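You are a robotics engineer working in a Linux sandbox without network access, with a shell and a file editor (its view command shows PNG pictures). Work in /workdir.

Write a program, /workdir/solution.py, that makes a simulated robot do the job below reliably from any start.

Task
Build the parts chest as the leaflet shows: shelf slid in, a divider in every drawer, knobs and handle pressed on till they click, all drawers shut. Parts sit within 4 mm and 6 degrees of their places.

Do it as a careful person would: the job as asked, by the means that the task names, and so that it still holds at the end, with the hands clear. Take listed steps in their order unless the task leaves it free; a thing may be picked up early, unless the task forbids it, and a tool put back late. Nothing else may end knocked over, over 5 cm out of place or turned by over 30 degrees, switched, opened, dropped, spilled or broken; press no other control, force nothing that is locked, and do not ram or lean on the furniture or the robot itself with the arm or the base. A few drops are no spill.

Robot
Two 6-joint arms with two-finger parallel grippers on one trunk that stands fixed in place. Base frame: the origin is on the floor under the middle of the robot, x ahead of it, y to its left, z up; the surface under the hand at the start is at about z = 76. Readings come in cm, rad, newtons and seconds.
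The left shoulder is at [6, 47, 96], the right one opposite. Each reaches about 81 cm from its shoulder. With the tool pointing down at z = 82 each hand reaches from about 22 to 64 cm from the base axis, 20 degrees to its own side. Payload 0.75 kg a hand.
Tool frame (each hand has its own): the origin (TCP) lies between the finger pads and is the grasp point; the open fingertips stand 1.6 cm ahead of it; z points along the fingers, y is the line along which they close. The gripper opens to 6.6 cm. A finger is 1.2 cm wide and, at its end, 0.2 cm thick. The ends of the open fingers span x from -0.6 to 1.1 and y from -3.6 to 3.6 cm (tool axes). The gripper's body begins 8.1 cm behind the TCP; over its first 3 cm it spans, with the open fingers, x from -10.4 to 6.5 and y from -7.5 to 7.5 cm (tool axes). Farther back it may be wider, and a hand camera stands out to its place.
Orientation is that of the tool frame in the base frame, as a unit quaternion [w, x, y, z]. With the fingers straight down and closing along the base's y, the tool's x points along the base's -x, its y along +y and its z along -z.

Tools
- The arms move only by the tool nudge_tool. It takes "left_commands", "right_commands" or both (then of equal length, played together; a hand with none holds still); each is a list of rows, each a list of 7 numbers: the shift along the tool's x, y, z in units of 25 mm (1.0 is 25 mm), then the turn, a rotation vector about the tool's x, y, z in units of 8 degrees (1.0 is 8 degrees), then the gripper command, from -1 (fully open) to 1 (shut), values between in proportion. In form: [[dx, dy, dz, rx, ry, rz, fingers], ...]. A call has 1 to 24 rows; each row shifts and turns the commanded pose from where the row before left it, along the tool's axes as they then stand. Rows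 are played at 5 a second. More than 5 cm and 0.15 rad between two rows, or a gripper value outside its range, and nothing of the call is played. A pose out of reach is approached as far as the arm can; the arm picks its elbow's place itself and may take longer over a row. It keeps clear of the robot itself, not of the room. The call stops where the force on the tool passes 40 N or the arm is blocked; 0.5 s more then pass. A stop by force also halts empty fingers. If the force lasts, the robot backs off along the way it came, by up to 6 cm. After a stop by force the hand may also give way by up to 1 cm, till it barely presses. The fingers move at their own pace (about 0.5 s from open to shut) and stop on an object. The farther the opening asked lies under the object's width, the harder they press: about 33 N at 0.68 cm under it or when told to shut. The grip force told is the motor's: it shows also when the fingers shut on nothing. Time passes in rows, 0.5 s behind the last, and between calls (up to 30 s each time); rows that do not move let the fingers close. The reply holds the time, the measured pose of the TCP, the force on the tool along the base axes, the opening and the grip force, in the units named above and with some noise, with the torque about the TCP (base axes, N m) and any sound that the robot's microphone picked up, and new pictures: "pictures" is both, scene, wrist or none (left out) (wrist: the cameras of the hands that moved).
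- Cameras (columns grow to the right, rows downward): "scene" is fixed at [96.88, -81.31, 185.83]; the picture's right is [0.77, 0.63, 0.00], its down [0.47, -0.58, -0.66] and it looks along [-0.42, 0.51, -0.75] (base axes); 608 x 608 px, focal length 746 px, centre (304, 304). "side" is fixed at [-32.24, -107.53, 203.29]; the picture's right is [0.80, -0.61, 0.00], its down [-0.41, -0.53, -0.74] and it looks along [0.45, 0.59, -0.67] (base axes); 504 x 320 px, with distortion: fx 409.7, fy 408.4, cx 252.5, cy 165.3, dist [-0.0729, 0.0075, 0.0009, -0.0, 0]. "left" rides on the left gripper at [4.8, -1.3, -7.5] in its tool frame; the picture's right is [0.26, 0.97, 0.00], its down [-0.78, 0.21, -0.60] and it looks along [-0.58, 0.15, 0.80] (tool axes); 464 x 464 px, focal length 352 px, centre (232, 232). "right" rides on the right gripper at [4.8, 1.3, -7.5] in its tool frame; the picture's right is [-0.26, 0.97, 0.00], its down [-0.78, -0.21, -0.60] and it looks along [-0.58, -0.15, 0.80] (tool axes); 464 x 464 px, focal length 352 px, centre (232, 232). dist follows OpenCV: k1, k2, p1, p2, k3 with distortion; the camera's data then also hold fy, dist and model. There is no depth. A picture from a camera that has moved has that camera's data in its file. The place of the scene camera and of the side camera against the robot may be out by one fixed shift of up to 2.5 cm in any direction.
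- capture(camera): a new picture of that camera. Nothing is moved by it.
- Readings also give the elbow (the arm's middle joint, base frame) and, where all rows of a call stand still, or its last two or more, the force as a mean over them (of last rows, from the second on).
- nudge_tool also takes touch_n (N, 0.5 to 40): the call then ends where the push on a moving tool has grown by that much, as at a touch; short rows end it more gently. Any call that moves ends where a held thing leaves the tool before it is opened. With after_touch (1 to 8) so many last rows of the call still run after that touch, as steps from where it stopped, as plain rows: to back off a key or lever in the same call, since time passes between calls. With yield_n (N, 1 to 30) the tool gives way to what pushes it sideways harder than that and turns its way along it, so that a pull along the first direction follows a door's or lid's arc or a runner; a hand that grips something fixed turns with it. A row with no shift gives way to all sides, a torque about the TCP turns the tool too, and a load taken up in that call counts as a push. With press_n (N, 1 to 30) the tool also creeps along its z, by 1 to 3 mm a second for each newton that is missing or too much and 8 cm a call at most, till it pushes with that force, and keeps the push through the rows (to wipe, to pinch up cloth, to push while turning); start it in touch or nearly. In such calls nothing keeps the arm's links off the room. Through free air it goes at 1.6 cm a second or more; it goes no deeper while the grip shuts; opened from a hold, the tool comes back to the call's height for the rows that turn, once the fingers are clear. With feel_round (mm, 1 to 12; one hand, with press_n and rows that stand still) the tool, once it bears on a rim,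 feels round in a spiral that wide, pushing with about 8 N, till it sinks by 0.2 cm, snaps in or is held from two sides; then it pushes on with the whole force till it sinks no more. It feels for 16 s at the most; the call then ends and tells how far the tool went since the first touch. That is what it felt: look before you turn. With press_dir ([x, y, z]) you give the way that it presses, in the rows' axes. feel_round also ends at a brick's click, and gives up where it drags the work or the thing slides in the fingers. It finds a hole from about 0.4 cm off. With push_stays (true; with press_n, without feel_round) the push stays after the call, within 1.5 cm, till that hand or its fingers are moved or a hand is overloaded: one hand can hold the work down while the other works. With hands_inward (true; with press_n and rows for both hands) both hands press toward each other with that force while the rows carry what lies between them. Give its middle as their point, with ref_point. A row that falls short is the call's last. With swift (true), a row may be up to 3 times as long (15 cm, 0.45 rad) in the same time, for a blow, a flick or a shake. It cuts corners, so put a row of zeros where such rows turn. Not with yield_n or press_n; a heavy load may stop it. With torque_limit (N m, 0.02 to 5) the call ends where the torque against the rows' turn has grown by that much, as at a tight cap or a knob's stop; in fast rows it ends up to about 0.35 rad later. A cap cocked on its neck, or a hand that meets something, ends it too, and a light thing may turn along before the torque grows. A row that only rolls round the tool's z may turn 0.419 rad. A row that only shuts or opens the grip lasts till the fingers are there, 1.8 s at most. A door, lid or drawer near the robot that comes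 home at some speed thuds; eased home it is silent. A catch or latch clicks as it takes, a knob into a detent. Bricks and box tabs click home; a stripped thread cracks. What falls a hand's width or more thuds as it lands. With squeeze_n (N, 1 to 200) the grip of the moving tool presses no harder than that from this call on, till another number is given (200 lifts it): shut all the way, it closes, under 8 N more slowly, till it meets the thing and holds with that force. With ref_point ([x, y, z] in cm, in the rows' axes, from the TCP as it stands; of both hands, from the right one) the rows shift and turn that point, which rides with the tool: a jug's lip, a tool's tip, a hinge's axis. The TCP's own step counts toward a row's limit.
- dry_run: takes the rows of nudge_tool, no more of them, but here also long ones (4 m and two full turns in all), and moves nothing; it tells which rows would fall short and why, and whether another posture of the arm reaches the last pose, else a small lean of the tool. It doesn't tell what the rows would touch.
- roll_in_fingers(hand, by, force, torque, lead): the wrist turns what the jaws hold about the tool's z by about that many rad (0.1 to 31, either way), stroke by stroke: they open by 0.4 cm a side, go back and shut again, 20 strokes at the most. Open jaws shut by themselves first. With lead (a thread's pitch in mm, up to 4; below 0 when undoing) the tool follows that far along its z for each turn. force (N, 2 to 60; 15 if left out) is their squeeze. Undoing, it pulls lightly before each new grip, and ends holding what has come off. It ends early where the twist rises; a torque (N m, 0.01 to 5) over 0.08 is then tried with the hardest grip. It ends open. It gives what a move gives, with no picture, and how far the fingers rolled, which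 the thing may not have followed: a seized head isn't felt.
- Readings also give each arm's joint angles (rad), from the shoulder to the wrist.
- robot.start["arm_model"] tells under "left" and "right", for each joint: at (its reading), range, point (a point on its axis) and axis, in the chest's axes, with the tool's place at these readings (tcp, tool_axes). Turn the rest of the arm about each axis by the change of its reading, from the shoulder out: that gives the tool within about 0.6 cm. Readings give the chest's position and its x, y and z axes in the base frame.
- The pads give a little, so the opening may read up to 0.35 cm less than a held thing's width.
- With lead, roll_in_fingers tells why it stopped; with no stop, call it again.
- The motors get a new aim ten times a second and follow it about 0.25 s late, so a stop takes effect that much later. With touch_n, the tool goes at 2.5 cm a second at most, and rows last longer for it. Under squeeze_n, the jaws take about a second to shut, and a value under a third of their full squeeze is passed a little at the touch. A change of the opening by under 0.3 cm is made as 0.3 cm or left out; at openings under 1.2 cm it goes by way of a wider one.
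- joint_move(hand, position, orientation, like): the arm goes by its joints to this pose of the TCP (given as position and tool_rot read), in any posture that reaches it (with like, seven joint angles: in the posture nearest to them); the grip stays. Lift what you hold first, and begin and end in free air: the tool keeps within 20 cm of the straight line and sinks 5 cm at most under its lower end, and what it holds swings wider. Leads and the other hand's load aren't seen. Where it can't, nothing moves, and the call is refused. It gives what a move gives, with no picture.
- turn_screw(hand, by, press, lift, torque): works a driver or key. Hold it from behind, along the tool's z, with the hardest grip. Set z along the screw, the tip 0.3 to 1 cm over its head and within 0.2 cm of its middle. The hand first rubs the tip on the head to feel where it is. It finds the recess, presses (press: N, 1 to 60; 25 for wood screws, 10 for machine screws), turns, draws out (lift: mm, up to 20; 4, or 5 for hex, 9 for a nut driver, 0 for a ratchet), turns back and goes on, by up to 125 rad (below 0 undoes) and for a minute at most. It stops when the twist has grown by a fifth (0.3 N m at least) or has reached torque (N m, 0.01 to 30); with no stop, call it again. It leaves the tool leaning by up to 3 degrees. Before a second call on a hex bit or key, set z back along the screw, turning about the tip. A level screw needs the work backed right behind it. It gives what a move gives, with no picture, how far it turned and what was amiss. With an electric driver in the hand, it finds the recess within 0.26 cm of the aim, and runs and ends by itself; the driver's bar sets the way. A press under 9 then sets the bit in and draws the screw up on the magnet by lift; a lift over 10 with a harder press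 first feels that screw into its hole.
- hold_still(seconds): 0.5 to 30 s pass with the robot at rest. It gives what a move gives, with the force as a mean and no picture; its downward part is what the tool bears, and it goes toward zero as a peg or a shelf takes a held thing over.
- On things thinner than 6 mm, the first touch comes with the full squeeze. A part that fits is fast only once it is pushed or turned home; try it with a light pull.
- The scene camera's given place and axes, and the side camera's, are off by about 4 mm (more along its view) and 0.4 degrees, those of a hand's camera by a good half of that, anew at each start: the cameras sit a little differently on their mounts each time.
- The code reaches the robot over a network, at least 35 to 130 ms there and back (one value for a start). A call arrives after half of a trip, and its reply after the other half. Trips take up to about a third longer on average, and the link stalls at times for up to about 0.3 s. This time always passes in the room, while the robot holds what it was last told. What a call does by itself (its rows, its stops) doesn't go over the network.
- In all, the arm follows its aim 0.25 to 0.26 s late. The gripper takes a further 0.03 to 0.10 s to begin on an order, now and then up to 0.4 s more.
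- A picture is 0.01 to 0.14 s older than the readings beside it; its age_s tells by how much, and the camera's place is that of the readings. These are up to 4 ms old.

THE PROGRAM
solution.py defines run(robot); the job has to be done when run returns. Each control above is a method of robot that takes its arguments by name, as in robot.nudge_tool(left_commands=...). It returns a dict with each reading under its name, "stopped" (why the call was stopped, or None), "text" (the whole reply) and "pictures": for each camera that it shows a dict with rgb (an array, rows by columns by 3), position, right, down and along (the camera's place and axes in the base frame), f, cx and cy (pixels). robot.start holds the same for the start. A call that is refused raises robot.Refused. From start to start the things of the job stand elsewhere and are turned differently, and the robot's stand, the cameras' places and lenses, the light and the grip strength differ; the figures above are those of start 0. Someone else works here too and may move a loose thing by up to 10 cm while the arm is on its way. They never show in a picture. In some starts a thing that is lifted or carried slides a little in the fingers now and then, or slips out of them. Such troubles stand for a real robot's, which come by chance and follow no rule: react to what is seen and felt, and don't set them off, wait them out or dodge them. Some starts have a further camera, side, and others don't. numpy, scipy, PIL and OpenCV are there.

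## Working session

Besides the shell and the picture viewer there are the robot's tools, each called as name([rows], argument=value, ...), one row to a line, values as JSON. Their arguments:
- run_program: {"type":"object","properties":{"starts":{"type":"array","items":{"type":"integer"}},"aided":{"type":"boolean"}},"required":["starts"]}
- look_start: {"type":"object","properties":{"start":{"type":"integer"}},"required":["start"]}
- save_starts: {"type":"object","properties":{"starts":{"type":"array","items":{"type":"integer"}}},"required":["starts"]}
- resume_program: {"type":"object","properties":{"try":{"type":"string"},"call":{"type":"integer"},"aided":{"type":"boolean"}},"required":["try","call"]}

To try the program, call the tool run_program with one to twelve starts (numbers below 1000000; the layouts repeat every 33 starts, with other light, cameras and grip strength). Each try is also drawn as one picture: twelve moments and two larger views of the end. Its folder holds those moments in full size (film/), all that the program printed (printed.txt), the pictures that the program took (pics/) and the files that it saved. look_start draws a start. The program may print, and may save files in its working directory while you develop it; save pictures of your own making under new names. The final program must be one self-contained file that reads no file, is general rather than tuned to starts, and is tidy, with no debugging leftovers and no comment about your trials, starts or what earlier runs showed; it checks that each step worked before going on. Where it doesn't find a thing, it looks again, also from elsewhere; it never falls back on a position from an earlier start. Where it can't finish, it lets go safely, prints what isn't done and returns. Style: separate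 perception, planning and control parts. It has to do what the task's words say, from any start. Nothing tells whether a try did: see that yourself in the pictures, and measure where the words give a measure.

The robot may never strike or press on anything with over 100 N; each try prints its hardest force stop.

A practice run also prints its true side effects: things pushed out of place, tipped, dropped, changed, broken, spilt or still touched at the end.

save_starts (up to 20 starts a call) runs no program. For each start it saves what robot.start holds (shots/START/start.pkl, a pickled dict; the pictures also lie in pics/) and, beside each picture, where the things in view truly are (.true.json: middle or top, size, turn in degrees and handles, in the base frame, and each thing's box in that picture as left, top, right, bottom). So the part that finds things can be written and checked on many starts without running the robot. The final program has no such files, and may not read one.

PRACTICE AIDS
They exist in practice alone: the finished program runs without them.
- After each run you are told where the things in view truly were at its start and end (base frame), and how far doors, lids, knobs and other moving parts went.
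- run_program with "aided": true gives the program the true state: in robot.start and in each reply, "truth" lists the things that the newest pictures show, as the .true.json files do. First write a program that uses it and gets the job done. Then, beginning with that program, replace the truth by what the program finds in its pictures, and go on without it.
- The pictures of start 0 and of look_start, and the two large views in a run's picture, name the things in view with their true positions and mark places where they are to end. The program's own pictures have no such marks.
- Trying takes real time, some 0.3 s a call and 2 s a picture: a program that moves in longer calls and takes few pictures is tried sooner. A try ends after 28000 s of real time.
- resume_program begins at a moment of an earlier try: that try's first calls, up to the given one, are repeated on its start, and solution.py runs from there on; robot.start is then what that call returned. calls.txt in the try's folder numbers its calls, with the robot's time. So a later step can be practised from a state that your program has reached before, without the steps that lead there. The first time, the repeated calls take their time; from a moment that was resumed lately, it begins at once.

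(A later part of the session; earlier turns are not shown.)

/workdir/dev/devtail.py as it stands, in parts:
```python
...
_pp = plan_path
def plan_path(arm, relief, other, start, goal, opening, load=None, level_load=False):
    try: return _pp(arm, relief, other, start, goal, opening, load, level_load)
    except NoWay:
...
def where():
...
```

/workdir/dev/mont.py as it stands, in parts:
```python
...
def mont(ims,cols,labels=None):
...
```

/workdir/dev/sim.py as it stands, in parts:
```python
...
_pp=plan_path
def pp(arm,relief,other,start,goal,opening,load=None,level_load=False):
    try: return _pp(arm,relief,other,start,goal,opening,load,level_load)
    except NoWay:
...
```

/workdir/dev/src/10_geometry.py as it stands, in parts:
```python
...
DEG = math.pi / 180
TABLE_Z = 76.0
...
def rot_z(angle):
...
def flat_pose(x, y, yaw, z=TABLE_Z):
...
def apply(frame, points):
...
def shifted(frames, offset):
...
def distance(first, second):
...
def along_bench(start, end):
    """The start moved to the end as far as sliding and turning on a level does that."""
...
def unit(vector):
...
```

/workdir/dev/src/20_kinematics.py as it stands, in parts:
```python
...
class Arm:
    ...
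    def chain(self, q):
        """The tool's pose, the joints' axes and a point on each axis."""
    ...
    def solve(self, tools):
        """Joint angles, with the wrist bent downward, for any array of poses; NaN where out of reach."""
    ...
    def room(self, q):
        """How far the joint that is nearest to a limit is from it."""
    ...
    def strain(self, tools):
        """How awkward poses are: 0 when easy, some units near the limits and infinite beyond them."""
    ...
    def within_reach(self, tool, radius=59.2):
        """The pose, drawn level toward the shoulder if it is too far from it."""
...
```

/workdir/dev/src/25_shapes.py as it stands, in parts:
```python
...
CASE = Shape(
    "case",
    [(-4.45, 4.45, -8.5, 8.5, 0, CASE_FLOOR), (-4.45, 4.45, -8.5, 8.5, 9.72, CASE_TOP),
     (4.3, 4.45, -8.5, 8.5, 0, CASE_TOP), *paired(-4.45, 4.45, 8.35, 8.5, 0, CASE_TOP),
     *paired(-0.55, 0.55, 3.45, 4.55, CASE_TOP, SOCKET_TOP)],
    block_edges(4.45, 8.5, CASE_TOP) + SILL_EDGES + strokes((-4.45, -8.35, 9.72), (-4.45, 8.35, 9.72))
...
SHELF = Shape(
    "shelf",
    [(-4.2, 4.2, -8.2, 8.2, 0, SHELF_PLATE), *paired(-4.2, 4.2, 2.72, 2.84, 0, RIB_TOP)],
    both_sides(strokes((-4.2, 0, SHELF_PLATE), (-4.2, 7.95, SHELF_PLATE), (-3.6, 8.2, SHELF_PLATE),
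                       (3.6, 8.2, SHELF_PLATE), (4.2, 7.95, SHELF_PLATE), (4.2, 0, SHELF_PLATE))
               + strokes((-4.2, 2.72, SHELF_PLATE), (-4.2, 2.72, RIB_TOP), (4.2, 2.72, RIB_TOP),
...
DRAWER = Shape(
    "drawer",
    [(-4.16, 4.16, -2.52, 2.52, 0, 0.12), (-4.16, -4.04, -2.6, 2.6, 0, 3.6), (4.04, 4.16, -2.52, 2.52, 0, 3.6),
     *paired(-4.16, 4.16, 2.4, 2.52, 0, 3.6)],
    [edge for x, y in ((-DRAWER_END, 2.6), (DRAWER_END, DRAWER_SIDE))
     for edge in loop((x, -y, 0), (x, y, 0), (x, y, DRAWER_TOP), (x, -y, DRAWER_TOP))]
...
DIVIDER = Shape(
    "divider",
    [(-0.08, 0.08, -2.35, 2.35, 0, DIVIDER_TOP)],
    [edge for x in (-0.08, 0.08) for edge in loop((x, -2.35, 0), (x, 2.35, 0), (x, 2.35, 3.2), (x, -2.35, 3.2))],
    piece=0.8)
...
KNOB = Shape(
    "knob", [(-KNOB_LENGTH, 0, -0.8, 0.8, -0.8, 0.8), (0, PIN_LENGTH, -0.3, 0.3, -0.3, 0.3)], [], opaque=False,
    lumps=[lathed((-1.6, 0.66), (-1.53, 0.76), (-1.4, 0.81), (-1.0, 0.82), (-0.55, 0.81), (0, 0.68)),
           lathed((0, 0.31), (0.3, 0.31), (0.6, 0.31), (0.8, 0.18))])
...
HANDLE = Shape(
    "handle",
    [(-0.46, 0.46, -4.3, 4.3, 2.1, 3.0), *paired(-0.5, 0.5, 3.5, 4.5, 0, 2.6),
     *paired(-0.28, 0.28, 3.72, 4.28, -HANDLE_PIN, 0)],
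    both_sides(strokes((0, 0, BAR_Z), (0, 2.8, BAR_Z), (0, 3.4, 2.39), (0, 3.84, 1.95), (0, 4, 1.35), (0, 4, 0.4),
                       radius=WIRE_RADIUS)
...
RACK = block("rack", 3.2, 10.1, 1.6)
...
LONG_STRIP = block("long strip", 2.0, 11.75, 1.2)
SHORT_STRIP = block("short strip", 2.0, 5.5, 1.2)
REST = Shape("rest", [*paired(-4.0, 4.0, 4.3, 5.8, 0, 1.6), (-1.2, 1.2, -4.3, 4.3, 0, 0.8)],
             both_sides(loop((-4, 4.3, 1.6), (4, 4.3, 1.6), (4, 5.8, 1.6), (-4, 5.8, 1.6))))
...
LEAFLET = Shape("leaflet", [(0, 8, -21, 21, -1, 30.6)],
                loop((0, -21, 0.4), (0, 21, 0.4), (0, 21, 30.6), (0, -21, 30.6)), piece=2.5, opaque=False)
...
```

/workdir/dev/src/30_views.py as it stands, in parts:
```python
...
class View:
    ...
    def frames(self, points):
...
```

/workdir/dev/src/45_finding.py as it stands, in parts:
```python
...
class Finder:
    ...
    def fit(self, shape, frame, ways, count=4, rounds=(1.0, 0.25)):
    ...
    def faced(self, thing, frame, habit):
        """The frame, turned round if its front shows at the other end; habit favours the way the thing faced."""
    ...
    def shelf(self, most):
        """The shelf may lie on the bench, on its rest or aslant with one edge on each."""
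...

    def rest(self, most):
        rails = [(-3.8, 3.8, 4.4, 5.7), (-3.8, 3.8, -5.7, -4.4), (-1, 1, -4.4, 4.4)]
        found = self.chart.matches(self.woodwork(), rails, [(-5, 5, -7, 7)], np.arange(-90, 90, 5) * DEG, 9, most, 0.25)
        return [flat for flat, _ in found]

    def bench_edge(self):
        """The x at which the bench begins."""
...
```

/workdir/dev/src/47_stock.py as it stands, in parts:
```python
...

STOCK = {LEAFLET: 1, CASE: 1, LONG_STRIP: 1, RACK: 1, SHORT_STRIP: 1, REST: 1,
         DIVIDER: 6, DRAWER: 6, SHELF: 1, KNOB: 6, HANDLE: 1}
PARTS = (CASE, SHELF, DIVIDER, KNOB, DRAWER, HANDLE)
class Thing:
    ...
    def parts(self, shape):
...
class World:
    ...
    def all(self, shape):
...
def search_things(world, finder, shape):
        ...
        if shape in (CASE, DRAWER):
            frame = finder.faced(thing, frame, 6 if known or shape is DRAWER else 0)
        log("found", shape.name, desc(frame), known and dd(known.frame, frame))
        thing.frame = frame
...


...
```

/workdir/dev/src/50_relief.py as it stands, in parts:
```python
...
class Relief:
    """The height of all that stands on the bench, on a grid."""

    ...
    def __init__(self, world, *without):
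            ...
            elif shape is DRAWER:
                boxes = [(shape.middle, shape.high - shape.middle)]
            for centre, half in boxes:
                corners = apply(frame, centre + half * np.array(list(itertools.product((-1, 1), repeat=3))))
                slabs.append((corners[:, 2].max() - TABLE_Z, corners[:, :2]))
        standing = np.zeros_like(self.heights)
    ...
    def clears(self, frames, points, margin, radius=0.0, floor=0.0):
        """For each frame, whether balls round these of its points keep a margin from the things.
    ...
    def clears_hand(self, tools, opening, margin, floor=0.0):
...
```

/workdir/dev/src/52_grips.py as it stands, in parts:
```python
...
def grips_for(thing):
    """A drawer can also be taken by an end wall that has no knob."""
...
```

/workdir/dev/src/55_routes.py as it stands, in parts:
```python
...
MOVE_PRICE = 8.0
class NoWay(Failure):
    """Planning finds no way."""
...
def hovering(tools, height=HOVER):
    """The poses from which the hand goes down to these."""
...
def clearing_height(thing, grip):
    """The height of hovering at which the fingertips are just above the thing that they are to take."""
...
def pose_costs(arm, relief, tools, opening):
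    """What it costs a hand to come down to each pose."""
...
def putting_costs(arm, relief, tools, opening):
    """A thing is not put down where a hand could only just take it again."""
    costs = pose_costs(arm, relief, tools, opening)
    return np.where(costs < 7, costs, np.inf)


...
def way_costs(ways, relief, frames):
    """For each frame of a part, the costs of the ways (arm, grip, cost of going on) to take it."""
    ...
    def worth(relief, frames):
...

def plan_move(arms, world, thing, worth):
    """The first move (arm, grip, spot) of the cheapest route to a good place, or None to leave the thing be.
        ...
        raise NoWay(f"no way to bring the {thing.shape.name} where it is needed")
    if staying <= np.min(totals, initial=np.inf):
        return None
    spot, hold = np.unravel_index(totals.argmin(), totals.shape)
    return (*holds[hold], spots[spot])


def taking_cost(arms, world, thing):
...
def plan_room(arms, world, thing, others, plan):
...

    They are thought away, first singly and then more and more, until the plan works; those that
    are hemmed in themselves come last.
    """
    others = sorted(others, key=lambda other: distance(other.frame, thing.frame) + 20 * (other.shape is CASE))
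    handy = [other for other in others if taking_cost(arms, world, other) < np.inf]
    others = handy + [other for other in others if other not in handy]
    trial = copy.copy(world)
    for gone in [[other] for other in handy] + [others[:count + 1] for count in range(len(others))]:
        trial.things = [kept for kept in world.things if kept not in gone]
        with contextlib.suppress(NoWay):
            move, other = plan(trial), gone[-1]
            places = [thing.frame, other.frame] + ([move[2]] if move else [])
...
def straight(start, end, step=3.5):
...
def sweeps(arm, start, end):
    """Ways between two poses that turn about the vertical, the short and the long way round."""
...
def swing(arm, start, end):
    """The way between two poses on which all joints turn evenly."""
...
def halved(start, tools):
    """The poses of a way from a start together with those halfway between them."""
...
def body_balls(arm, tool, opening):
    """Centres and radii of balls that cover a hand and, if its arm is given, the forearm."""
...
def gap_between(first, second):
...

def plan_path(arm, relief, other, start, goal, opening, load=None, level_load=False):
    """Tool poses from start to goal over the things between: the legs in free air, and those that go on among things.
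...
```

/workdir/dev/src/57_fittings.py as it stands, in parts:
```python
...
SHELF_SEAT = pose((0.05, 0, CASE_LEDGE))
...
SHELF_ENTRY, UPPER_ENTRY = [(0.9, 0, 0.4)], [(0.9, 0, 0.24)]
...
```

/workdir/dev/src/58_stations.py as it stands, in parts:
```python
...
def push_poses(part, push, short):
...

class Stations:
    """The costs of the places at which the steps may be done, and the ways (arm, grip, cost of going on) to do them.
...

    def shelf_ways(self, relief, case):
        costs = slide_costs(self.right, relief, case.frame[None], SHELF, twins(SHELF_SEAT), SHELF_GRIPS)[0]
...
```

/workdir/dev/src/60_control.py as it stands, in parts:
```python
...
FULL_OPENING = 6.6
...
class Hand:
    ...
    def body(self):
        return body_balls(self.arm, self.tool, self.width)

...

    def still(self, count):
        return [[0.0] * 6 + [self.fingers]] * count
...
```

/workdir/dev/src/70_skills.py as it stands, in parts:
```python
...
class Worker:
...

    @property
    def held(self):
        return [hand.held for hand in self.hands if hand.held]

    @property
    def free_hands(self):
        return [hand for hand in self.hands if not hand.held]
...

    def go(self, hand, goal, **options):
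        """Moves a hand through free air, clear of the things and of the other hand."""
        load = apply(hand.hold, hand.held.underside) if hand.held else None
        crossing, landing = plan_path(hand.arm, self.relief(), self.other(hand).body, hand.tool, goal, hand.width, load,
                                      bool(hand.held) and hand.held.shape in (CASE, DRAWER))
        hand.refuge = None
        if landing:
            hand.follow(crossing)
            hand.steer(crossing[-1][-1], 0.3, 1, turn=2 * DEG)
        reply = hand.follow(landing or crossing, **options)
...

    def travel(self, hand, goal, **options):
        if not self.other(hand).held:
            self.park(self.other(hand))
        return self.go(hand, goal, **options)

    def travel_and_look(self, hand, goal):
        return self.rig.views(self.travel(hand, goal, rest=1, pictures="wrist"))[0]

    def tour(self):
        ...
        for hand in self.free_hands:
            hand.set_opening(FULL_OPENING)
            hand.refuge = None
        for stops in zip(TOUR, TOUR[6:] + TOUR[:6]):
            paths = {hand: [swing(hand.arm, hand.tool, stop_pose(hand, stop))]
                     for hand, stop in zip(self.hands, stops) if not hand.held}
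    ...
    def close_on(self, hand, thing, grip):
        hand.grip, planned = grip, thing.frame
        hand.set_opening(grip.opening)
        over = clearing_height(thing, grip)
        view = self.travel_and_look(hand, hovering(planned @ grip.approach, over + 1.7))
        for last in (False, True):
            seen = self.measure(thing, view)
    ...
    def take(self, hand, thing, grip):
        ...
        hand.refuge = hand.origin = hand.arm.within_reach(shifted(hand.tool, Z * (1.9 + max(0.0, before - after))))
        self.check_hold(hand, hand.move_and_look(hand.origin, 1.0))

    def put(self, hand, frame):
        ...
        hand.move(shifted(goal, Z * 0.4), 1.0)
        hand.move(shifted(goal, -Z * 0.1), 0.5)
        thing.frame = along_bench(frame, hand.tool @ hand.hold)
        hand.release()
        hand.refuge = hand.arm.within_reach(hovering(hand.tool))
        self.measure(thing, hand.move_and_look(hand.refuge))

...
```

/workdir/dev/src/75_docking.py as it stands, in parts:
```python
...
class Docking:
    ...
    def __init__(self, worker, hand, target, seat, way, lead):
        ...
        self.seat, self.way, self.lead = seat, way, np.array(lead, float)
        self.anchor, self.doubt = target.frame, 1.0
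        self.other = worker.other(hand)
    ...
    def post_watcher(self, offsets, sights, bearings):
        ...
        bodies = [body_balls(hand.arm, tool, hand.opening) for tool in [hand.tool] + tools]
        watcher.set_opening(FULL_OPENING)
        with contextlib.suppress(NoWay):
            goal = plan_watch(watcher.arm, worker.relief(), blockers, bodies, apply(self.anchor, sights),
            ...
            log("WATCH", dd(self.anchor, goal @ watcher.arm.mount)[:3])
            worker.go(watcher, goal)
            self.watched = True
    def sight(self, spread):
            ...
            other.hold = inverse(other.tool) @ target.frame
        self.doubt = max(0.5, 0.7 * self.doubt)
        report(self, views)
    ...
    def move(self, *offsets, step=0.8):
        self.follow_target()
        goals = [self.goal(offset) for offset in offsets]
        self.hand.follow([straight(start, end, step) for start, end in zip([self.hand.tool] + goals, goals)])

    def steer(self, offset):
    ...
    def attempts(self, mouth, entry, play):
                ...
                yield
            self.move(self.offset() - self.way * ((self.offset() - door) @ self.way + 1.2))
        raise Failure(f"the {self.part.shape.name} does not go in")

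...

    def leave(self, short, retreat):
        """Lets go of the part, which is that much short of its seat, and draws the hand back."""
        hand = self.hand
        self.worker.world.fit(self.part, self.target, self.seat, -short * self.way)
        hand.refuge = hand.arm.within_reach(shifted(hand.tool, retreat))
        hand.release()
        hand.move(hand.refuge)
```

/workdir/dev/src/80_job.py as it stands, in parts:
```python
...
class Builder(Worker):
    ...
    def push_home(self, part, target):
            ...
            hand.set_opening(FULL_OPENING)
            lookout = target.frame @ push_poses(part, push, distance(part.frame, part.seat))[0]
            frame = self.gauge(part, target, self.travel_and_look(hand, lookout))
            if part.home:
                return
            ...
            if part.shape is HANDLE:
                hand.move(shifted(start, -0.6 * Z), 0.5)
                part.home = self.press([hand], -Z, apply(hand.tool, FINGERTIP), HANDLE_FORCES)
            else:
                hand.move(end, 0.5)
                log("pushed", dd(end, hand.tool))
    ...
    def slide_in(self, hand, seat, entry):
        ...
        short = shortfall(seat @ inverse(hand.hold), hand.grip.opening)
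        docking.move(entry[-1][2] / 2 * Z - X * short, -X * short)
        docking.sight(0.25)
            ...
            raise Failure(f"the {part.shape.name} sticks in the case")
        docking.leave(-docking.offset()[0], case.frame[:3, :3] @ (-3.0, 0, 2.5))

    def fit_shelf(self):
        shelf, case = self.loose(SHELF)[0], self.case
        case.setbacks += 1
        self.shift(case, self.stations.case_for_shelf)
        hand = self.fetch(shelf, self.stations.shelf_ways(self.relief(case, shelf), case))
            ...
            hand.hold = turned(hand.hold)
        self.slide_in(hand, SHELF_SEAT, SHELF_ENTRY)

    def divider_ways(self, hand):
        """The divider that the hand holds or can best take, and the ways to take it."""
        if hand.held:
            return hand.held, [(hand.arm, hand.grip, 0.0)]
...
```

```bash
cd /workdir/dev; cp -r src src_023
python3 - <<'E'
from sub import sub
f='src/55_routes.py'
s=open(f).read(); i=s.index('def plan_path(')
s=s[:i]+'''def plan_path(arm, relief, other, start, goal, openings, thing=None, hold=None):
    """Tool poses from start to goal over the things between, as three lists of legs: rising, crossing and landing.

    other are the balls of the other arm. The fingers go from the first opening to the second on the crossing.
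    hold is the frame of the thing in the hand; a case hangs lower than it is steered.
    """
    shape = thing and thing.shape
    load = thing and apply(hold, thing.underside)

    def clear(tools, margin, widths=openings):
        free = np.all([relief.clears_hand(tools, width, margin, margin) for width in widths], axis=0)
        return free & relief.clears(tools, load, margin, floor=min(margin, 0.3 + margin / 3)) if thing else free

    def gap(tools):
        return min(gap_between(body_balls(arm, tool, max(openings)), other) for tool in tools)

    def smooth(tools):
        q = arm.solve(tools)
        return np.all(arm.room(q[1:]) > 0.02) and np.all(np.abs(np.diff(q, axis=0)) < 0.5) and np.all(q[1:, 4] > 0.1)

    def stops(end, margin, width):
        """The end and the poses above it or nearer the robot, that are in free air and in a clear line with it."""
        inward, middle = (unit((aim - end[:3, 3]) * (1, 1, 0)) for aim in (arm.shoulder, 30 * X))
        poses = [arm.within_reach(shifted(end, Z * rise + back))
                 for rise in (1.5, 3, 5, 8, 12, 17, 24) for back in (0, 5 * inward, 13 * inward, 7 * middle)]
        lines = [straight(end, stop, 1.0) for stop, free in zip(poses, clear(np.array(poses), margin)) if free]
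        return ([end] * bool(clear(end[None], margin)[0])
                + [line[-1] for line in lines if smooth(line) and clear(line[1:], 0.0, [width]).all()])

    def length(pair):
        corners = (start, *pair, goal)
        aslant = sum(np.linalg.norm((stop - end)[:2, 3]) for stop, end in zip(pair, (start, goal)))
        return aslant + sum(1.5 * math.sqrt(gone) + gone for gone in map(distance, corners, corners[1:]))

    least_gap = min(3.0, gap([start, goal]) - 0.5)
    for margin in (3.5, 2.4, 1.4) if shape is CASE else (2.4, 1.4, 0.6) if thing else (1.4, 0.6):
        pairs = itertools.product(stops(start, margin, openings[0]), stops(goal, margin, openings[-1]))
        for up, over in sorted(pairs, key=length):
            for middle in itertools.chain(sweeps(arm, up, over), [] if shape in (CASE, DRAWER) else [swing(arm, up, over)]):
                if clear(halved(up, middle), margin).all() and smooth(np.vstack([up[None], middle])):
                    rising, landing = [straight(start, up)] * (up is not start), [straight(over, goal)] * (over is not goal)
                    if gap(np.vstack(rising + [middle] + landing)) > least_gap:
                        return rising, [middle], landing
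    raise NoWay(f"no clear path for the {arm.side} hand")
'''
open(f,'w').write(s)
sub(f,'''    """A thing is not put down where a hand could only just take it again."""
    costs = pose_costs(arm, relief, tools, opening)
    return np.where(costs < 7, costs, np.inf)
''','''    """A thing is not put down where a hand could only just take it again, and rather where it can come straight down."""
    costs = pose_costs(arm, relief, tools, opening)
    good = np.flatnonzero(costs < 7)
    costs[costs >= 7] = np.inf
    costs[good] += np.minimum(arm.strain(shifted(tools[good], 7 * Z)) / 4, 3)
    return costs
''')
sub(f,'''def plan_move(arms''','''def fragility(worth, relief, frames):
    """How much dearer it is to go on from each frame if the thing comes to stand a little off it."""
    costs = []
    for x, y, yaw in ((0, 0, 0), (1, 1, 1), (1, -1, -1), (-1, 1, -1), (-1, -1, 1)):
        off = shifted(frames, (0.3 * x, 0.3 * y, 0))
        off[:, :3, :3] = rot_z(1.5 * yaw * DEG) @ frames[:, :3, :3]
        costs.append(np.minimum(worth(relief, off), 1e3))
    return np.clip(np.max(costs, axis=0) - costs[0], 0, MOVE_PRICE)


def plan_move(arms''')
sub(f,'''    if staying <= np.min(totals, initial=np.inf):
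        return None
    spot, hold = np.unravel_index(totals.argmin(), totals.shape)
    return (*holds[hold], spots[spot])
''','''    if staying <= np.min(totals, initial=np.inf):
        return None
    best = np.argsort(totals.min(1))[:40]
    spot = best[np.argmin(totals[best].min(1) + fragility(worth, relief, spots[best]))]
    return (*holds[totals[spot].argmin()], spots[spot])
''')
sub(f,'''    They are thought away, first singly and then more and more, until the plan works; those that
    are hemmed in themselves come last.
    """
    others = sorted(others, key=lambda other: distance(other.frame, thing.frame) + 20 * (other.shape is CASE))
    handy = [other for other in others if taking_cost(arms, world, other) < np.inf]
    others = handy + [other for other in others if other not in handy]
    trial = copy.copy(world)
    for gone in [[other] for other in handy] + [others[:count + 1] for count in range(len(others))]:
''','''    They are thought away, first singly and then more and more, until the plan works; those that
    are hemmed in themselves come late, and the case last.
    """
    cases = [other for other in others if other.shape is CASE]
    others = sorted(set(others) - set(cases), key=lambda other: distance(other.frame, thing.frame))
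    handy = [other for other in others if taking_cost(arms, world, other) < np.inf]
    others = handy + [other for other in others if other not in handy]
    heaps = [others[:count + 1] for count in range(len(others))]
    trial = copy.copy(world)
    for gone in [[other] for other in handy] + heaps + [heap + [case] for case in cases for heap in ([], others)]:
''')
f='src/50_relief.py'
sub(f,'''                boxes = [(shape.middle, shape.high - shape.middle)]
''','''                boxes = [(shape.middle, shape.high - shape.middle)]
            elif shape is HANDLE and frame[2, 2] > 0.5:
                boxes = [(shape.middle, shape.high - shape.middle + (1.0, 1.0, 0.3))]
''')
sub(f,'''"""The height of all that stands on the bench, on a grid."""''','''"""The height of all that stands on the bench, on a grid. A standing handle topples easily and gets more room."""''')

f='src/70_skills.py'
sub(f,'''    def go(self, hand, goal, **options):
        """Moves a hand through free air, clear of the things and of the other hand."""
        load = apply(hand.hold, hand.held.underside) if hand.held else None
        crossing, landing = plan_path(hand.arm, self.relief(), self.other(hand).body, hand.tool, goal, hand.width, load,
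                                      bool(hand.held) and hand.held.shape in (CASE, DRAWER))
        hand.refuge = None
        if landing:
            hand.follow(crossing)
''','''    def go(self, hand, goal, opening=None, **options):
        """Moves a hand through free air, clear of the things and of the other hand, and opens it on the way."""
        rising, crossing, landing = plan_path(hand.arm, self.relief(), self.other(hand).body, hand.tool, goal,
                                              [hand.opening] + [opening] * bool(opening), hand.held, hand.hold)
        hand.refuge = None
        if rising:
            hand.follow(rising)
        if opening:
            hand.set_opening(opening)
        if landing:
            hand.follow(crossing)
''')
sub(f,'''    def travel(self, hand, goal, **options):
        if not self.other(hand).held:
            self.park(self.other(hand))
        return self.go(hand, goal, **options)

    def travel_and_look(self, hand, goal):
        return self.rig.views(self.travel(hand, goal, rest=1, pictures="wrist"))[0]
''','''    def travel(self, hand, goal, opening=None, **options):
        if not self.other(hand).held:
            self.park(self.other(hand))
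        return self.go(hand, goal, opening, **options)

    def travel_and_look(self, hand, goal, opening=None):
        return self.rig.views(self.travel(hand, goal, opening, rest=1, pictures="wrist"))[0]
''')
sub(f,'''        hand.set_opening(grip.opening)
        over = clearing_height(thing, grip)
        view = self.travel_and_look(hand, hovering(planned @ grip.approach, over + 1.7))
''','''        over = clearing_height(thing, grip)
        view = self.travel_and_look(hand, hovering(planned @ grip.approach, over + 1.7), grip.opening)
''')
sub(f,'''        self.check_hold(hand, hand.move_and_look(hand.origin, 1.0))
''','''        hand.steer(hand.origin, 0.4, 3, step=1.0, turn=2.5 * DEG)
        self.check_hold(hand, hand.look())
''')
sub(f,'''        hand.move(shifted(goal, -Z * 0.1), 0.5)
        thing.frame = along_bench(frame, hand.tool @ hand.hold)
        hand.release()
        hand.refuge = hand.arm.within_reach(hovering(hand.tool))
''','''        hand.bear([shifted(goal, -Z * (0.5 if thing.shape is CASE else 0.1))], 0.5)
        thing.frame = along_bench(frame, hand.tool @ hand.hold)
        hand.refuge = hand.arm.within_reach(hovering(hand.tool, clearing_height(thing, hand.grip) + 1.7))
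        hand.release()
''')
f='src/60_control.py'
sub(f,'''    def still(self, count):''','''    def bear(self, goals, step):
        """Moves through poses at which the hand may be held up, so that its misses tell nothing of its sag."""
        legs = [straight(start, end, step) for start, end in zip([self.tool, *goals], goals)]
        self.rig.run({self: self.rows_along(legs)})

    def still(self, count):''')
sub(f,'''    @property
    def width(self):
        """The opening that the fingers have or are about to get."""
        return max(self.opening, (1 - self.fingers) / 2 * FULL_OPENING)

''','')
sub(f,'body_balls(self.arm, self.tool, self.width)','body_balls(self.arm, self.tool, self.opening)')
f='src/75_docking.py'
sub(f,'''        watcher.set_opening(FULL_OPENING)
''','')
sub(f,'worker.go(watcher, goal)','worker.go(watcher, goal, FULL_OPENING)')
sub(f,'self.anchor, self.doubt = target.frame, 1.0','self.anchor, self.doubt = target.frame, 2.0')
sub(f,'self.doubt = max(0.5, 0.7 * self.doubt)','self.doubt = max(0.5, self.doubt / 2)')
sub(f,'''        goals = [self.goal(offset) for offset in offsets]
        self.hand.follow([straight(start, end, step) for start, end in zip([self.hand.tool] + goals, goals)])
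''','''        self.hand.bear([self.goal(offset) for offset in offsets], step)
''')
sub(f,'''            self.move(self.offset() - self.way * ((self.offset() - door) @ self.way + 1.2))
''','''            self.hand.move(self.goal(self.offset() - self.way * ((self.offset() - door) @ self.way + 1.2)), 0.8)
''')
sub(f,'''    def leave(self, short, retreat):
        """Lets go of the part, which is that much short of its seat, and draws the hand back."""
        hand = self.hand
        self.worker.world.fit(self.part, self.target, self.seat, -short * self.way)
        hand.refuge = hand.arm.within_reach(shifted(hand.tool, retreat))
        hand.release()
        hand.move(hand.refuge)
''','''    def leave(self, short, *retreat):
        """Lets go of the part, which is that much short of its seat, and draws the hand back by way of some offsets."""
        hand = self.hand
        self.worker.world.fit(self.part, self.target, self.seat, -short * self.way)
        stops = [hand.arm.within_reach(shifted(hand.tool, offset)) for offset in retreat]
        hand.refuge = stops[-1]
        hand.release()
        for stop in stops:
            hand.move(stop)
''')
f='src/80_job.py'
sub(f,'''            hand.set_opening(FULL_OPENING)
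            lookout = target.frame @ push_poses(part, push, distance(part.frame, part.seat))[0]
            frame = self.gauge(part, target, self.travel_and_look(hand, lookout))
''','''            lookout = target.frame @ push_poses(part, push, distance(part.frame, part.seat))[0]
            frame = self.gauge(part, target, self.travel_and_look(hand, lookout, FULL_OPENING))
''')
sub(f,"hand.move(shifted(start, -0.6 * Z), 0.5)","hand.bear([shifted(start, -0.6 * Z)], 0.5)")
sub(f,"hand.move(end, 0.5)","hand.bear([end], 0.5)")
sub(f,"docking.move(entry[-1][2] / 2 * Z - X * short, -X * short)","docking.move(entry[-1][2] / 2 * Z - X * short)")
sub(f,"docking.leave(-docking.offset()[0], case.frame[:3, :3] @ (-3.0, 0, 2.5))","docking.leave(-docking.offset()[0], *np.array([(-0.2, 0, 1.0), (-3.0, 0, 3.0)]) @ case.frame[:3, :3].T)")
sub(f,'''        self.slide_in(hand, SHELF_SEAT, SHELF_ENTRY)
''','''        self.slide_in(hand, SHELF_SEAT, SHELF_ENTRY)
        self.park(hand)
        self.park(self.other(hand))
        self.survey()
''')
sub(f,'''    def fit_shelf(self):
''','''    def fit_shelf(self):
        """Afterward the bench is looked over again, for what the shelf and the case have hidden."""
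''')
sub(f,"self.shift(case, self.stations.case_for_shelf)","self.shift(case, self.stations.unhindering(case, self.stations.case_for_shelf))")
f='src/58_stations.py'
sub(f,'''    def shelf_ways(self''','''    def unhindering(self, case, worth):
        """The worth of places for the case, with a price on those at which it keeps the hands from another part."""
        reaches = [reaching_points((self.left, self.right), Relief(self.world, case, thing), thing)
                   for thing in self.world.things if thing.shape in PARTS and thing is not case]

        def priced(relief, frames):
            costs = worth(relief, frames)
            good = np.flatnonzero(costs < np.inf)
            hindered = sum(in_the_way(frames[good], reach) for reach in reaches if reach)
            costs[good] += 2 * MOVE_PRICE * np.sqrt(hindered)
            return costs
        return priced

    def shelf_ways(self''')
sub(f,'''class Stations:''','''def reaching_points(arms, relief, thing, most=12):
    """For each of the best ways to take a thing, the points that the hand fills as it comes down, and their radii."""
    ways = [(arm, grip, 0.0) for arm in arms for grip in grips_for(thing)]
    costs = way_costs(ways, relief, thing.frame[None])[0]
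    tools = [(thing.frame @ ways[index][1].approach, ways[index][1].opening)
             for index in np.argsort(costs) if costs[index] < np.inf]
    return [body_balls(None, tool, opening) for tool, opening in tools[:most] + tools[most::4]]


def in_the_way(cases, reaches, margin=0.9):
    """Which frames of the case leave none of these ways to take a thing."""
    blocked = np.ones(len(cases), bool)
    for centres, radii in reaches:
        local = (centres - cases[blocked, None, :3, 3]) @ cases[blocked, :3, :3]
        blocked[blocked] = np.all(np.abs(local) < CASE.high + margin + radii[:, None], axis=2).any(1)
    return blocked


class Stations:''')
f='src/47_stock.py'
sub(f,'''            frame = finder.faced(thing, frame, 6 if known or shape is DRAWER else 0)
''','''            frame = finder.faced(thing, frame, 100 if thing.parts(SHELF) else 6 if known or shape is DRAWER else 0)
''')
f='src/45_finding.py'
sub(f,'''    def rest(self, most):
        rails''','''    def rest(self, most):
        """If the rest does not show, it is under the shelf."""
        rails''')
sub(f,'''        return [flat for flat, _ in found]

    def bench_edge''','''        hidden = [along_bench(flat_pose(0, 0, 0), shelf.frame) for shelf in self.world.all(SHELF)]
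        return [flat for flat, _ in found] or hidden

    def bench_edge''')
sub('src/47_stock.py','''STOCK = {LEAFLET: 1, CASE: 1, LONG_STRIP: 1, RACK: 1, SHORT_STRIP: 1, REST: 1,
         DIVIDER: 6, DRAWER: 6, SHELF: 1, KNOB: 6, HANDLE: 1}''','''STOCK = {LEAFLET: 1, CASE: 1, LONG_STRIP: 1, RACK: 1, SHORT_STRIP: 1,
         DIVIDER: 6, DRAWER: 6, SHELF: 1, REST: 1, KNOB: 6, HANDLE: 1}''')
E
grep -n "hand.width\|\.width" src/7* src/8* src/60*; cat simall.sh
```

```text
src/60_control.py:46:        return max(0.03, self.grip.width - 0.45) < self.opening < self.grip.width + self.grip.slack + 0.25
#!/bin/bash
# simall.sh RANGE1 RANGE2
timeout 1500 python3 sim.py ${1:-0:16} a > /tmp/s0 2>&1 &
timeout 1500 python3 sim.py ${2:-16:33} b > /tmp/s1 2>&1; wait
cat /tmp/s0 /tmp/s1 | sed "s/no way to bring the/NB/g;s/ where it is needed//g;s/>make_room//g;s/'//g" | cut -c1-210
```

```bash
cd /workdir/dev; python3 - <<'E'
from sub import sub
sub('src/80_job.py','''        self.park(hand)
        self.park(self.other(hand))
        self.survey()
''','''        self.regroup()
''')
sub('src/45_finding.py','''"""If the rest does not show, it is under the shelf."""''','''"""If the rest does not show, it is under the shelf that lies raised."""''')
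sub('src/45_finding.py','''for shelf in self.world.all(SHELF)]
        return [flat''','''for shelf in self.world.all(SHELF)
                  if shelf.frame[2, 3] > TABLE_Z + 0.6]
        return [flat''')
for f in ('sim.py','devtail.py'):
    s=open(f).read()
    s=s.replace('goal,opening,load=None,level_load=False):\n','goal,openings,thing=None,hold=None):\n    opening=max(openings); load=thing and apply(hold,thing.underside)\n').replace('_pp(arm,relief,other,start,goal,opening,load,level_load)','_pp(arm,relief,other,start,goal,openings,thing,hold)')
    s=s.replace('goal, opening, load=None, level_load=False):\n','goal, openings, thing=None, hold=None):\n    opening = max(openings); load = thing and apply(hold, thing.underside)\n').replace('_pp(arm, relief, other, start, goal, opening, load, level_load)','_pp(arm, relief, other, start, goal, openings, thing, hold)')
    s='\n'.join(l for l in s.split('\n') if 'np{CUR' not in l)
    open(f,'w').write(s)
E
grep -n "ls /workdir/runs\|world.pkl" lib.py | head -3; for d in ../runs/023_start*; do ls $d/world.pkl 2>/dev/null; done; (time ./simall.sh 0:16 16:33) 2>&1
```

```text
Still running in the background as job /tmp/bash_jobs.1000/9f1c636afd44 (pid 9630).
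```

```bash
cat /tmp/bash_jobs.1000/9f1c636afd44/stdout; cd /workdir/dev; grep -H "MAKE.* case$" ../v/sim*.txt | sed 's/.*sim//' | sort -n | tr '\n' ';'
```

```text
0 cas2 she1 dra24 div6 kno7 han2 40s 732 ok room0  
1 she1 dra25 div6 kno9 cas1 han1 38s 744 ok room1  
2 cas3 she1 dra24 div6 kno10 han1 56s 767 ok room1  
3 cas3 she1 dra25 div6 kno10 han1 47s 776 ok room0  
4 cas2 she1 dra24 div6 kno9 han2 38s 744 ok room0  
5 she1 dra25 div6 kno10 cas1 han1 36s 749 ok room0  
6 cas3 she1 dra24 div6 kno8 han1 40s 730 ok room0  
7 she1 dra25 div6 kno10 cas1 han1 34s 745 ok room0  
8 cas3 she1 kno11 dra24 div6 han1 45s 767 ok room1  
9 han2 cas5 she1 dra24 div6 kno10 49s 808 ok room3  
10 cas3 she1 dra24 div6 kno9 han1 39s 752 ok room0  
11 she1 dra24 div6 kno10 cas1 han1 34s 748 ok room0  
12 she1 han2 dra24 div6 kno9 cas1 38s 736 ok room1  
13 dra29 cas4 she1 div6 kno7 han1 49s 806 ok room1  
14 she1 dra26 div6 kno7 han3 cas1 38s 756 ok room1  
15 she1 dra24 div6 kno11 cas1 han2 34s 765 ok room0  
16 cas2 she2 kno9 dra24 div6 han1 49s 777 ok room1 {nowatch} 
17 cas4 she1 dra25 div6 kno8 han1 46s 753 ok room1  
18 cas3 she1 dra24 div6 kno9 han1 41s 753 ok room0  
19 cas2 she1 han2 dra24 div6 kno8 41s 744 ok room1  
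20 cas3 she1 dra25 div6 kno9 han2 43s 785 ok room3  
21 cas3 she1 dra30 div6 kno11 54s 854 left 3 room3 {nowatch} {no way to take the drawer fit_knob>best_way: 1, NB drawer fit_drawer>fetch>shift>plan_room: 7}
22 cas4 she1 dra24 div6 kno7 han2 42s 767 ok room1  
23 cas3 she1 dra24 div6 kno8 han1 35s 741 ok room0  
24 cas2 she1 div6 dra23 kno8 han1 33s 722 ok room0  
25 cas3 she1 han2 dra28 div6 kno7 47s 791 ok room2  
26 cas2 she1 div6 dra23 kno10 han2 34s 762 ok room0  
27 she1 dra24 div6 kno8 cas1 han3 42s 713 ok room0  
28 she1 han2 dra24 div6 kno8 cas1 37s 726 ok room1  
29 cas3 she1 dra28 div6 kno12 han2 47s 858 ok room2  {no way to take the drawer fit_knob>best_way: 1}
30 cas2 she1 dra35 div6 kno8 han1 41s 863 ok room0  
31 cas2 she1 kno10 dra26 div6 han1 44s 775 ok room2  
32 cas3 she1 han2 dra36 div6 kno8 55s 911 ok room2  

real	12m22.320s
user	23m2.855s
sys	0m2.879s
2.txt:MAKE ROOM for drawer case;9.txt:MAKE ROOM for drawer case;9.txt:MAKE ROOM for knob case;17.txt:MAKE ROOM for knob case;20.txt:MAKE ROOM for knob case;21.txt:MAKE ROOM for knob case;22.txt:MAKE ROOM for drawer case;29.txt:MAKE ROOM for knob case;
```

```bash
cd /workdir/dev; cat simv.py; for n in 2 9 20 21 22 29; do echo "== $n"; grep -E -A1 "MAKE|TAKE case" ../v/sim$n.txt | grep -E "MAKE|PUT case|TAKE" | sed -E 's/ +/ /g; s/\[[^]]*\] (-?[0-9]+ -?[0-9]+) [-0-9.]+ \[/\1 [/' | cut -c1-70 | head -14; done
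```

```text
from t_plan import *
ns=list(eval('np.r_['+sys.argv[1]+']')); ims=[]
for n,d in zip(ns,dirs(ns)):
    w,_=world_of(d)
    if len(sys.argv)<4:
        w.things=[]
        for s,F in pickle.load(open(f'../v/simw{n}.pkl','rb')): w.things.append(Thing(SHAPES[s])); w.things[-1].frame=F
    ims.append(rimg(w,.75))
cv2.imwrite('../v/a.png',mont(ims,int(sys.argv[2]),ns))
== 2
TAKE case right 60 35 [59.07 -3.3 76. 2.37 0. ]
MAKE ROOM for drawer case
TAKE case right 90 20 [50.33 -3.66 76. -0.38 0. ]
TAKE case right 60 35 [ 64.11 -50.12 76. -74.77 0. ]
== 9
MAKE ROOM for case handle
TAKE handle right [1.75 4. 0.26] 0 25.0 0.0 [ 47.88 -5.14 76.62 -129.4
TAKE case right 270 0 [ 54.96 -20.35 76. 5.54 0. ]
MAKE ROOM for drawer case
TAKE case right 90 20 [ 49.79 -11.89 76. 0.22 0. ]
TAKE case right 90 20 [ 67.95 -46.02 76. -90.55 0. ]
MAKE ROOM for knob case
TAKE case right 90 20 [ 67.63 -49.85 76. -60.62 0. ]
TAKE case right 90 20 [ 57.75 -13.63 76. -15.56 0. ]
== 20
TAKE case right 90 0 [ 51.82 -24.03 76. 178.16 0. ]
MAKE ROOM for drawer drawer
TAKE drawer left 0 20 [45.63 3.07 76. -3.15 0. ]
MAKE ROOM for knob case
TAKE case right 270 0 [ 53.66 -14.1 76. -28.84 0. ]
MAKE ROOM for case handle
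TAKE handle right [1.75 4. 0.26] 0 25.0 0.0 [ 45.06 -4.42 76.62 -95.62
TAKE case right 90 20 [ 61.77 -47.72 76. -14.99 0. ]
== 21
TAKE case left 270 20 [58.89 8.36 76. 80.71 0. ]
MAKE ROOM for knob case
TAKE case left 270 20 [54.44 6.24 76. 30.04 0. ]
MAKE ROOM for knob drawer
TAKE drawer right 180 20 [ 48.07 -11.97 76. 150.06 0. ]
MAKE ROOM for case drawer
TAKE drawer left 180 25 [ 46.26 20. 76. -150.02 0. ]
TAKE case left 270 20 [60.25 21.98 76. 15.8 0. ]
== 22
TAKE case right 330 35 [55.26 -6.65 76. 95.96 0. ]
MAKE ROOM for drawer case
TAKE case right 90 20 [ 53.65 -7.81 76. -16.29 0. ]
TAKE case right 90 20 [ 67.47 -39.92 76. -134.08 0. ]
TAKE case right 90 20 [51.59 -6.04 76. -0.39 0. ]
== 29
TAKE case right 90 35 [ 54.61 0.52 76. -83.68 0. ]
MAKE ROOM for drawer drawer
TAKE drawer left 0 25 [45.26 11.94 76. 9.07 0. ]
MAKE ROOM for knob case
TAKE case left 270 35 [50.66 -1.8 76. -0.84 0. ]
TAKE case left 270 20 [ 54.6 13.92 76. 105.23 0. ]
```

```bash
cd /workdir/dev; python3 - <<'E'
from t_plan import *
ns=[2,9,20,21,22,29]
cv2.imwrite('/workdir/v/a.png',mont([rimg(world_of(d)[0],.9) for d in dirs(ns)],2,ns))
E
```

```text
(no output)
```

View /workdir/v/a.png

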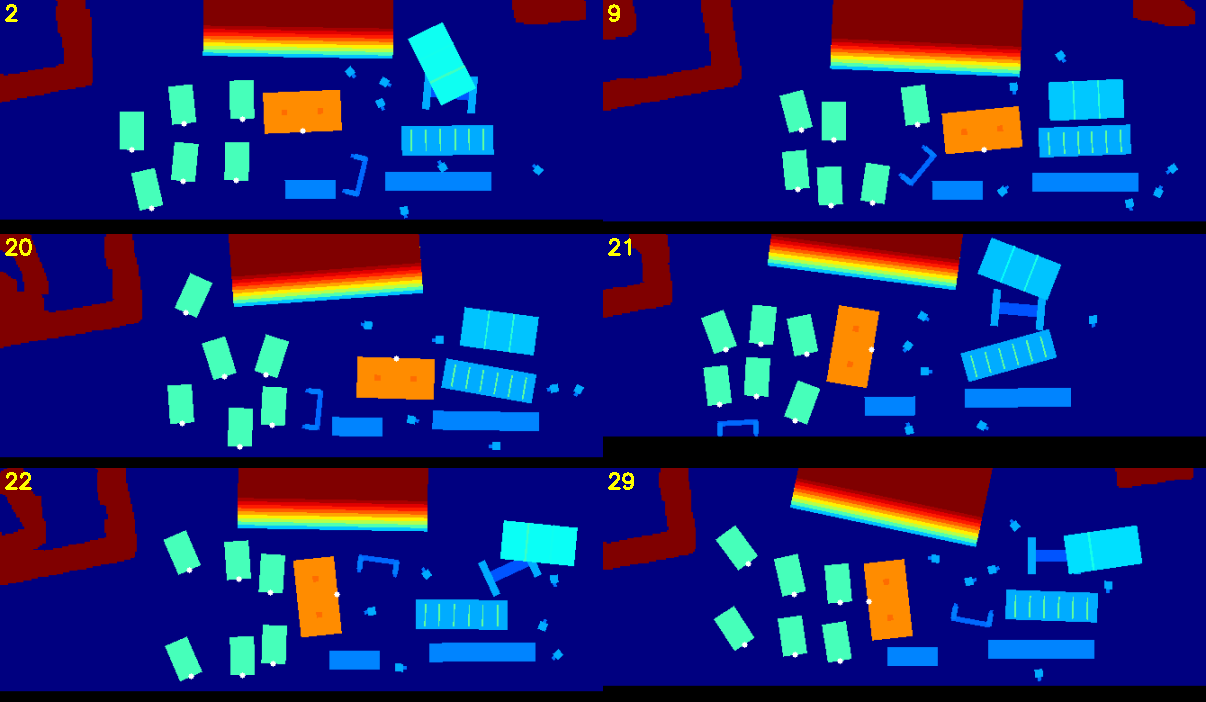

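```bash
cd /workdir/dev; show(){ grep -E "^(=====|TAKE|PUT|MAKE|FAIL|NOP)" ../v/sim$1.txt | sed -E 's/ +/ /g; s/\[ /[/g; s/(\.[0-9]*)//g; s/^TAKE ([a-z]{3})[a-z]* (.)[a-z]* \[([^]]*)\] (-?[0-9]+ -?[0-9]+) -?[0-9]+ \[(-?[0-9]+ -?[0-9]+) [0-9]+ (-?[0-9]+).*/T\1-\2(\3;\4)@\5,\6/; s/^PUT [a-z]* \[(-?[0-9]+ -?[0-9]+) [0-9]+ (-?[0-9]+).*/>\1,\2/; s/===== (fitting|pushing) a (...).*/\n=\2/' | tr '\n' ' ' | sed 's/ =/\n=/g' | grep -v "^=...\s*$"; }; show 21 | cut -c1-330 | tail -22; echo; show 32 | cut -c1-420 | grep -n dra | head -22; python3 simv.py 21,30,32 2
```

```text
=div Tdra-l(-2 0 1;0 42)@48 -11,-29 >56 48,-90 Tdra-l(-2 0 2;0 42)@63 28,-5 >48 -12,-30 Tdiv-r(0 0 2;-90 15)@55 -21,105 
=div Tdra-l(-2 0 1;0 42)@48 -11,-29 >46 46,-120 Tdra-l(-4 -1 2;-90 45)@61 19,11 >46 -10,0 Tdiv-r(0 0 2;-90 15)@54 -18,105 
=kno Tkno-r(-0 0 -0;0 22)@41 -3,13 Tdra-l(2 0 1;180 42)@46 20,-150 >46 20,-150 
=kno Tkno-r(-0 0 -0;0 22)@40 -20,-118 Tdra-l(2 0 1;180 42)@55 48,-91 >56 44,90 
=kno Tkno-r(-1 0 -0;180 22)@64 -45,-173 >54 -44,90 Tkno-r(-0 0 -0;0 22)@54 -43,90 Tdra-l(2 0 1;180 42)@46 45,-119 >46 46,60 
=kno Tkno-r(-1 0 -0;180 22)@53 -8,-88 >42 -18,-30 Tkno-r(-0 0 -0;0 22)@42 -18,-31 Tdra-l(2 0 1;180 42)@46 58,-90 >50 58,120 
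=kno Tkno-r(-1 0 -0;150 49)@65 -7,-121 >48 -46,-60 Tkno-r(-0 0 -0;0 22)@48 -45,-59 Tdra-l(2 0 1;180 42)@48 31,89 >48 34,90 
=kno Tdra-r(-0 0 1;180 0)@46 -9,0 >48 -12,150 MAKE ROOM for knob case Tcas-l(0 4 10;270 20)@54 6,30 >60 22,15 MAKE ROOM for knob drawer Tdra-r(-0 0 1;180 20)@48 -11,150 >56 -42,150 Tkno-r(-0 -0 -0;270 40)@58 -3,143 >46 -10,90 Tkno-r(-0 0 -0;0 22)@46 -9,90 FAILURE no way to take the drawer fit_knob>best_way >46 -10,0 
=kno Tdra-r(2 0 1;180 42)@56 -41,150 >54 0,180 Tkno-r(-0 0 -0;0 22)@46 -9,0 Tdra-l(2 0 1;180 42)@54 -0,-179 >56 4,180 
=dra MAKE ROOM for case drawer Tdra-l(2 0 1;180 25)@46 20,-150 >66 42,180 Tcas-l(0 4 10;270 20)@60 21,15 >52 18,15 
=dra Tdra-l(-2 0 1;0 25)@46 46,60 
=dra Tdra-l(-2 0 1;0 25)@50 58,120 
=dra Tdra-l(-2 0 1;0 25)@55 44,89 
=dra Tdra-l(-2 0 2;180 0)@48 33,89 
=dra Tdra-l(-0 0 1;180 20)@65 42,-179 >54 42,-90 Tdra-l(-2 0 1;0 25)@54 41,-89 
=dra FAILURE no way to bring the drawer where it is needed fit_drawer>fetch>shift>make_room>plan_room 
=dra FAILURE no way to bring the drawer where it is needed fit_drawer>fetch>shift>make_room>plan_room 
=dra FAILURE no way to bring the drawer where it is needed fit_drawer>fetch>shift>make_room>plan_room 
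=dra FAILURE no way to bring the drawer where it is needed fit_drawer>fetch>shift>make_room>plan_room 
=dra FAILURE no way to bring the drawer where it is needed fit_drawer>fetch>shift>make_room>plan_room 
=dra FAILURE no way to bring the drawer where it is needed fit_drawer>fetch>shift>make_room>plan_room 
=dra FAILURE no way to bring the drawer where it is needed fit_drawer>fetch>shift>make_room>plan_room 

3:=div MAKE ROOM for drawer handle Than-l(0 0 0;90 0)@42 14,-90 >44 43,60 Tdra-l(-2 0 1;0 25)@44 20,6 >41 14,30 Tdra-r(-2 0 1;0 42)@41 14,30 >51 -14,0 Tdiv-r(0 0 2;-90 15)@51 -36,81 
4:=div Tdra-r(-2 0 1;0 42)@51 -13,-0 >41 18,60 MAKE ROOM for drawer drawer Tdra-l(0 0 1;0 0)@41 18,59 >49 50,150 Tdra-l(0 0 1;0 0)@44 28,-6 >45 28,-150 Tdra-l(-0 0 1;180 0)@45 28,-149 >41 12,150 Tdra-l(-0 0 1;180 0)@42 12,149 >41 12,150 Tdiv-r(0 0 2;-90 30)@52 -33,81 
5:=div Tdra-l(-0 0 1;180 0)@42 11,148 >43 18,-150 Tdra-l(-2 0 2;0 42)@57 29,0 >45 12,30 Tdra-r(-2 0 2;0 42)@45 12,29 >51 -14,0 Tdiv-r(0 0 2;-90 15)@52 -30,81 
6:=div Tdra-r(-2 0 2;0 42)@51 -14,-1 >45 12,30 Tdra-l(-2 0 2;0 42)@45 11,29 >43 60,120 Tdra-l(-4 1 2;90 25)@42 37,-17 >45 12,-150 Tdra-r(2 0 2;180 42)@45 12,-148 >51 -14,180 Tdiv-r(0 0 2;-90 15)@53 -27,81 
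7:=div Tdra-r(2 0 2;180 42)@51 -13,-179 >45 12,-150 Tdra-l(2 0 2;180 42)@45 12,-150 >43 30,90 Tdra-l(-2 0 2;0 42)@56 38,-25 >45 12,30 Tdra-r(-2 0 1;0 42)@45 11,29 >51 -14,0 Tdiv-r(0 0 2;-90 15)@53 -24,81 
8:=div Tdra-r(-2 0 2;0 42)@52 -13,1 >45 12,30 Tdra-l(-2 0 2;0 42)@45 12,30 >51 30,90 Tdra-l(-4 -1 2;-90 25)@57 19,20 >45 12,30 Tdra-r(-2 0 1;0 42)@45 12,29 >51 -14,0 Tdiv-r(0 0 2;-90 15)@54 -20,81 
9:=kno Tkno-r(-0 0 -0;0 22)@46 -43,-85 Tdra-l(2 0 1;180 42)@44 60,119 >41 60,90 
10:=kno Tkno-r(-0 0 -0;0 22)@38 -40,66 Tdra-l(2 0 1;180 42)@43 17,-150 >43 18,-150 
11:=kno Tkno-r(-0 0 -0;0 22)@38 -13,89 Tdra-l(2 0 1;180 42)@51 29,90 >53 28,90 
12:=kno Tkno-r(-0 0 -0;0 22)@37 -18,18 Tdra-l(2 0 1;180 42)@43 30,90 >43 30,90 
13:=kno Tkno-r(-1 0 -0;180 40)@43 -11,142 >37 -22,-30 Tkno-r(-0 0 -0;0 22)@38 -22,-29 Tdra-l(2 0 1;180 42)@49 50,149 >51 52,-90 
14:=kno Tdra-r(-2 0 1;0 42)@51 -14,-0 >49 -46,90 Tdra-r(2 0 1;180 25)@49 -45,89 >45 -12,150 Tkno-r(-0 0 -0;30 25)@60 -14,10 >61 -40,0 Tkno-r(-0 0 -0;0 22)@61 -40,0 Tdra-l(2 0 1;180 42)@45 -12,150 >53 40,90 
15:=dra Tcas-l(0 4 10;270 35)@52 -0,14 >51 4,0 
16:=dra Tdra-l(-2 0 1;0 42)@41 60,90 
17:=dra Tdra-l(-2 0 1;0 25)@51 51,-89 
18:=dra Tdra-l(-2 0 1;0 25)@43 30,90 
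19:=dra Tdra-l(-2 0 1;0 25)@53 39,90 
20:=dra Tdra-l(-2 0 1;180 -20)@43 18,-149 
21:=dra Tdra-l(-2 0 1;0 25)@53 28,89 
23:===== checking that the drawers are shut 
```

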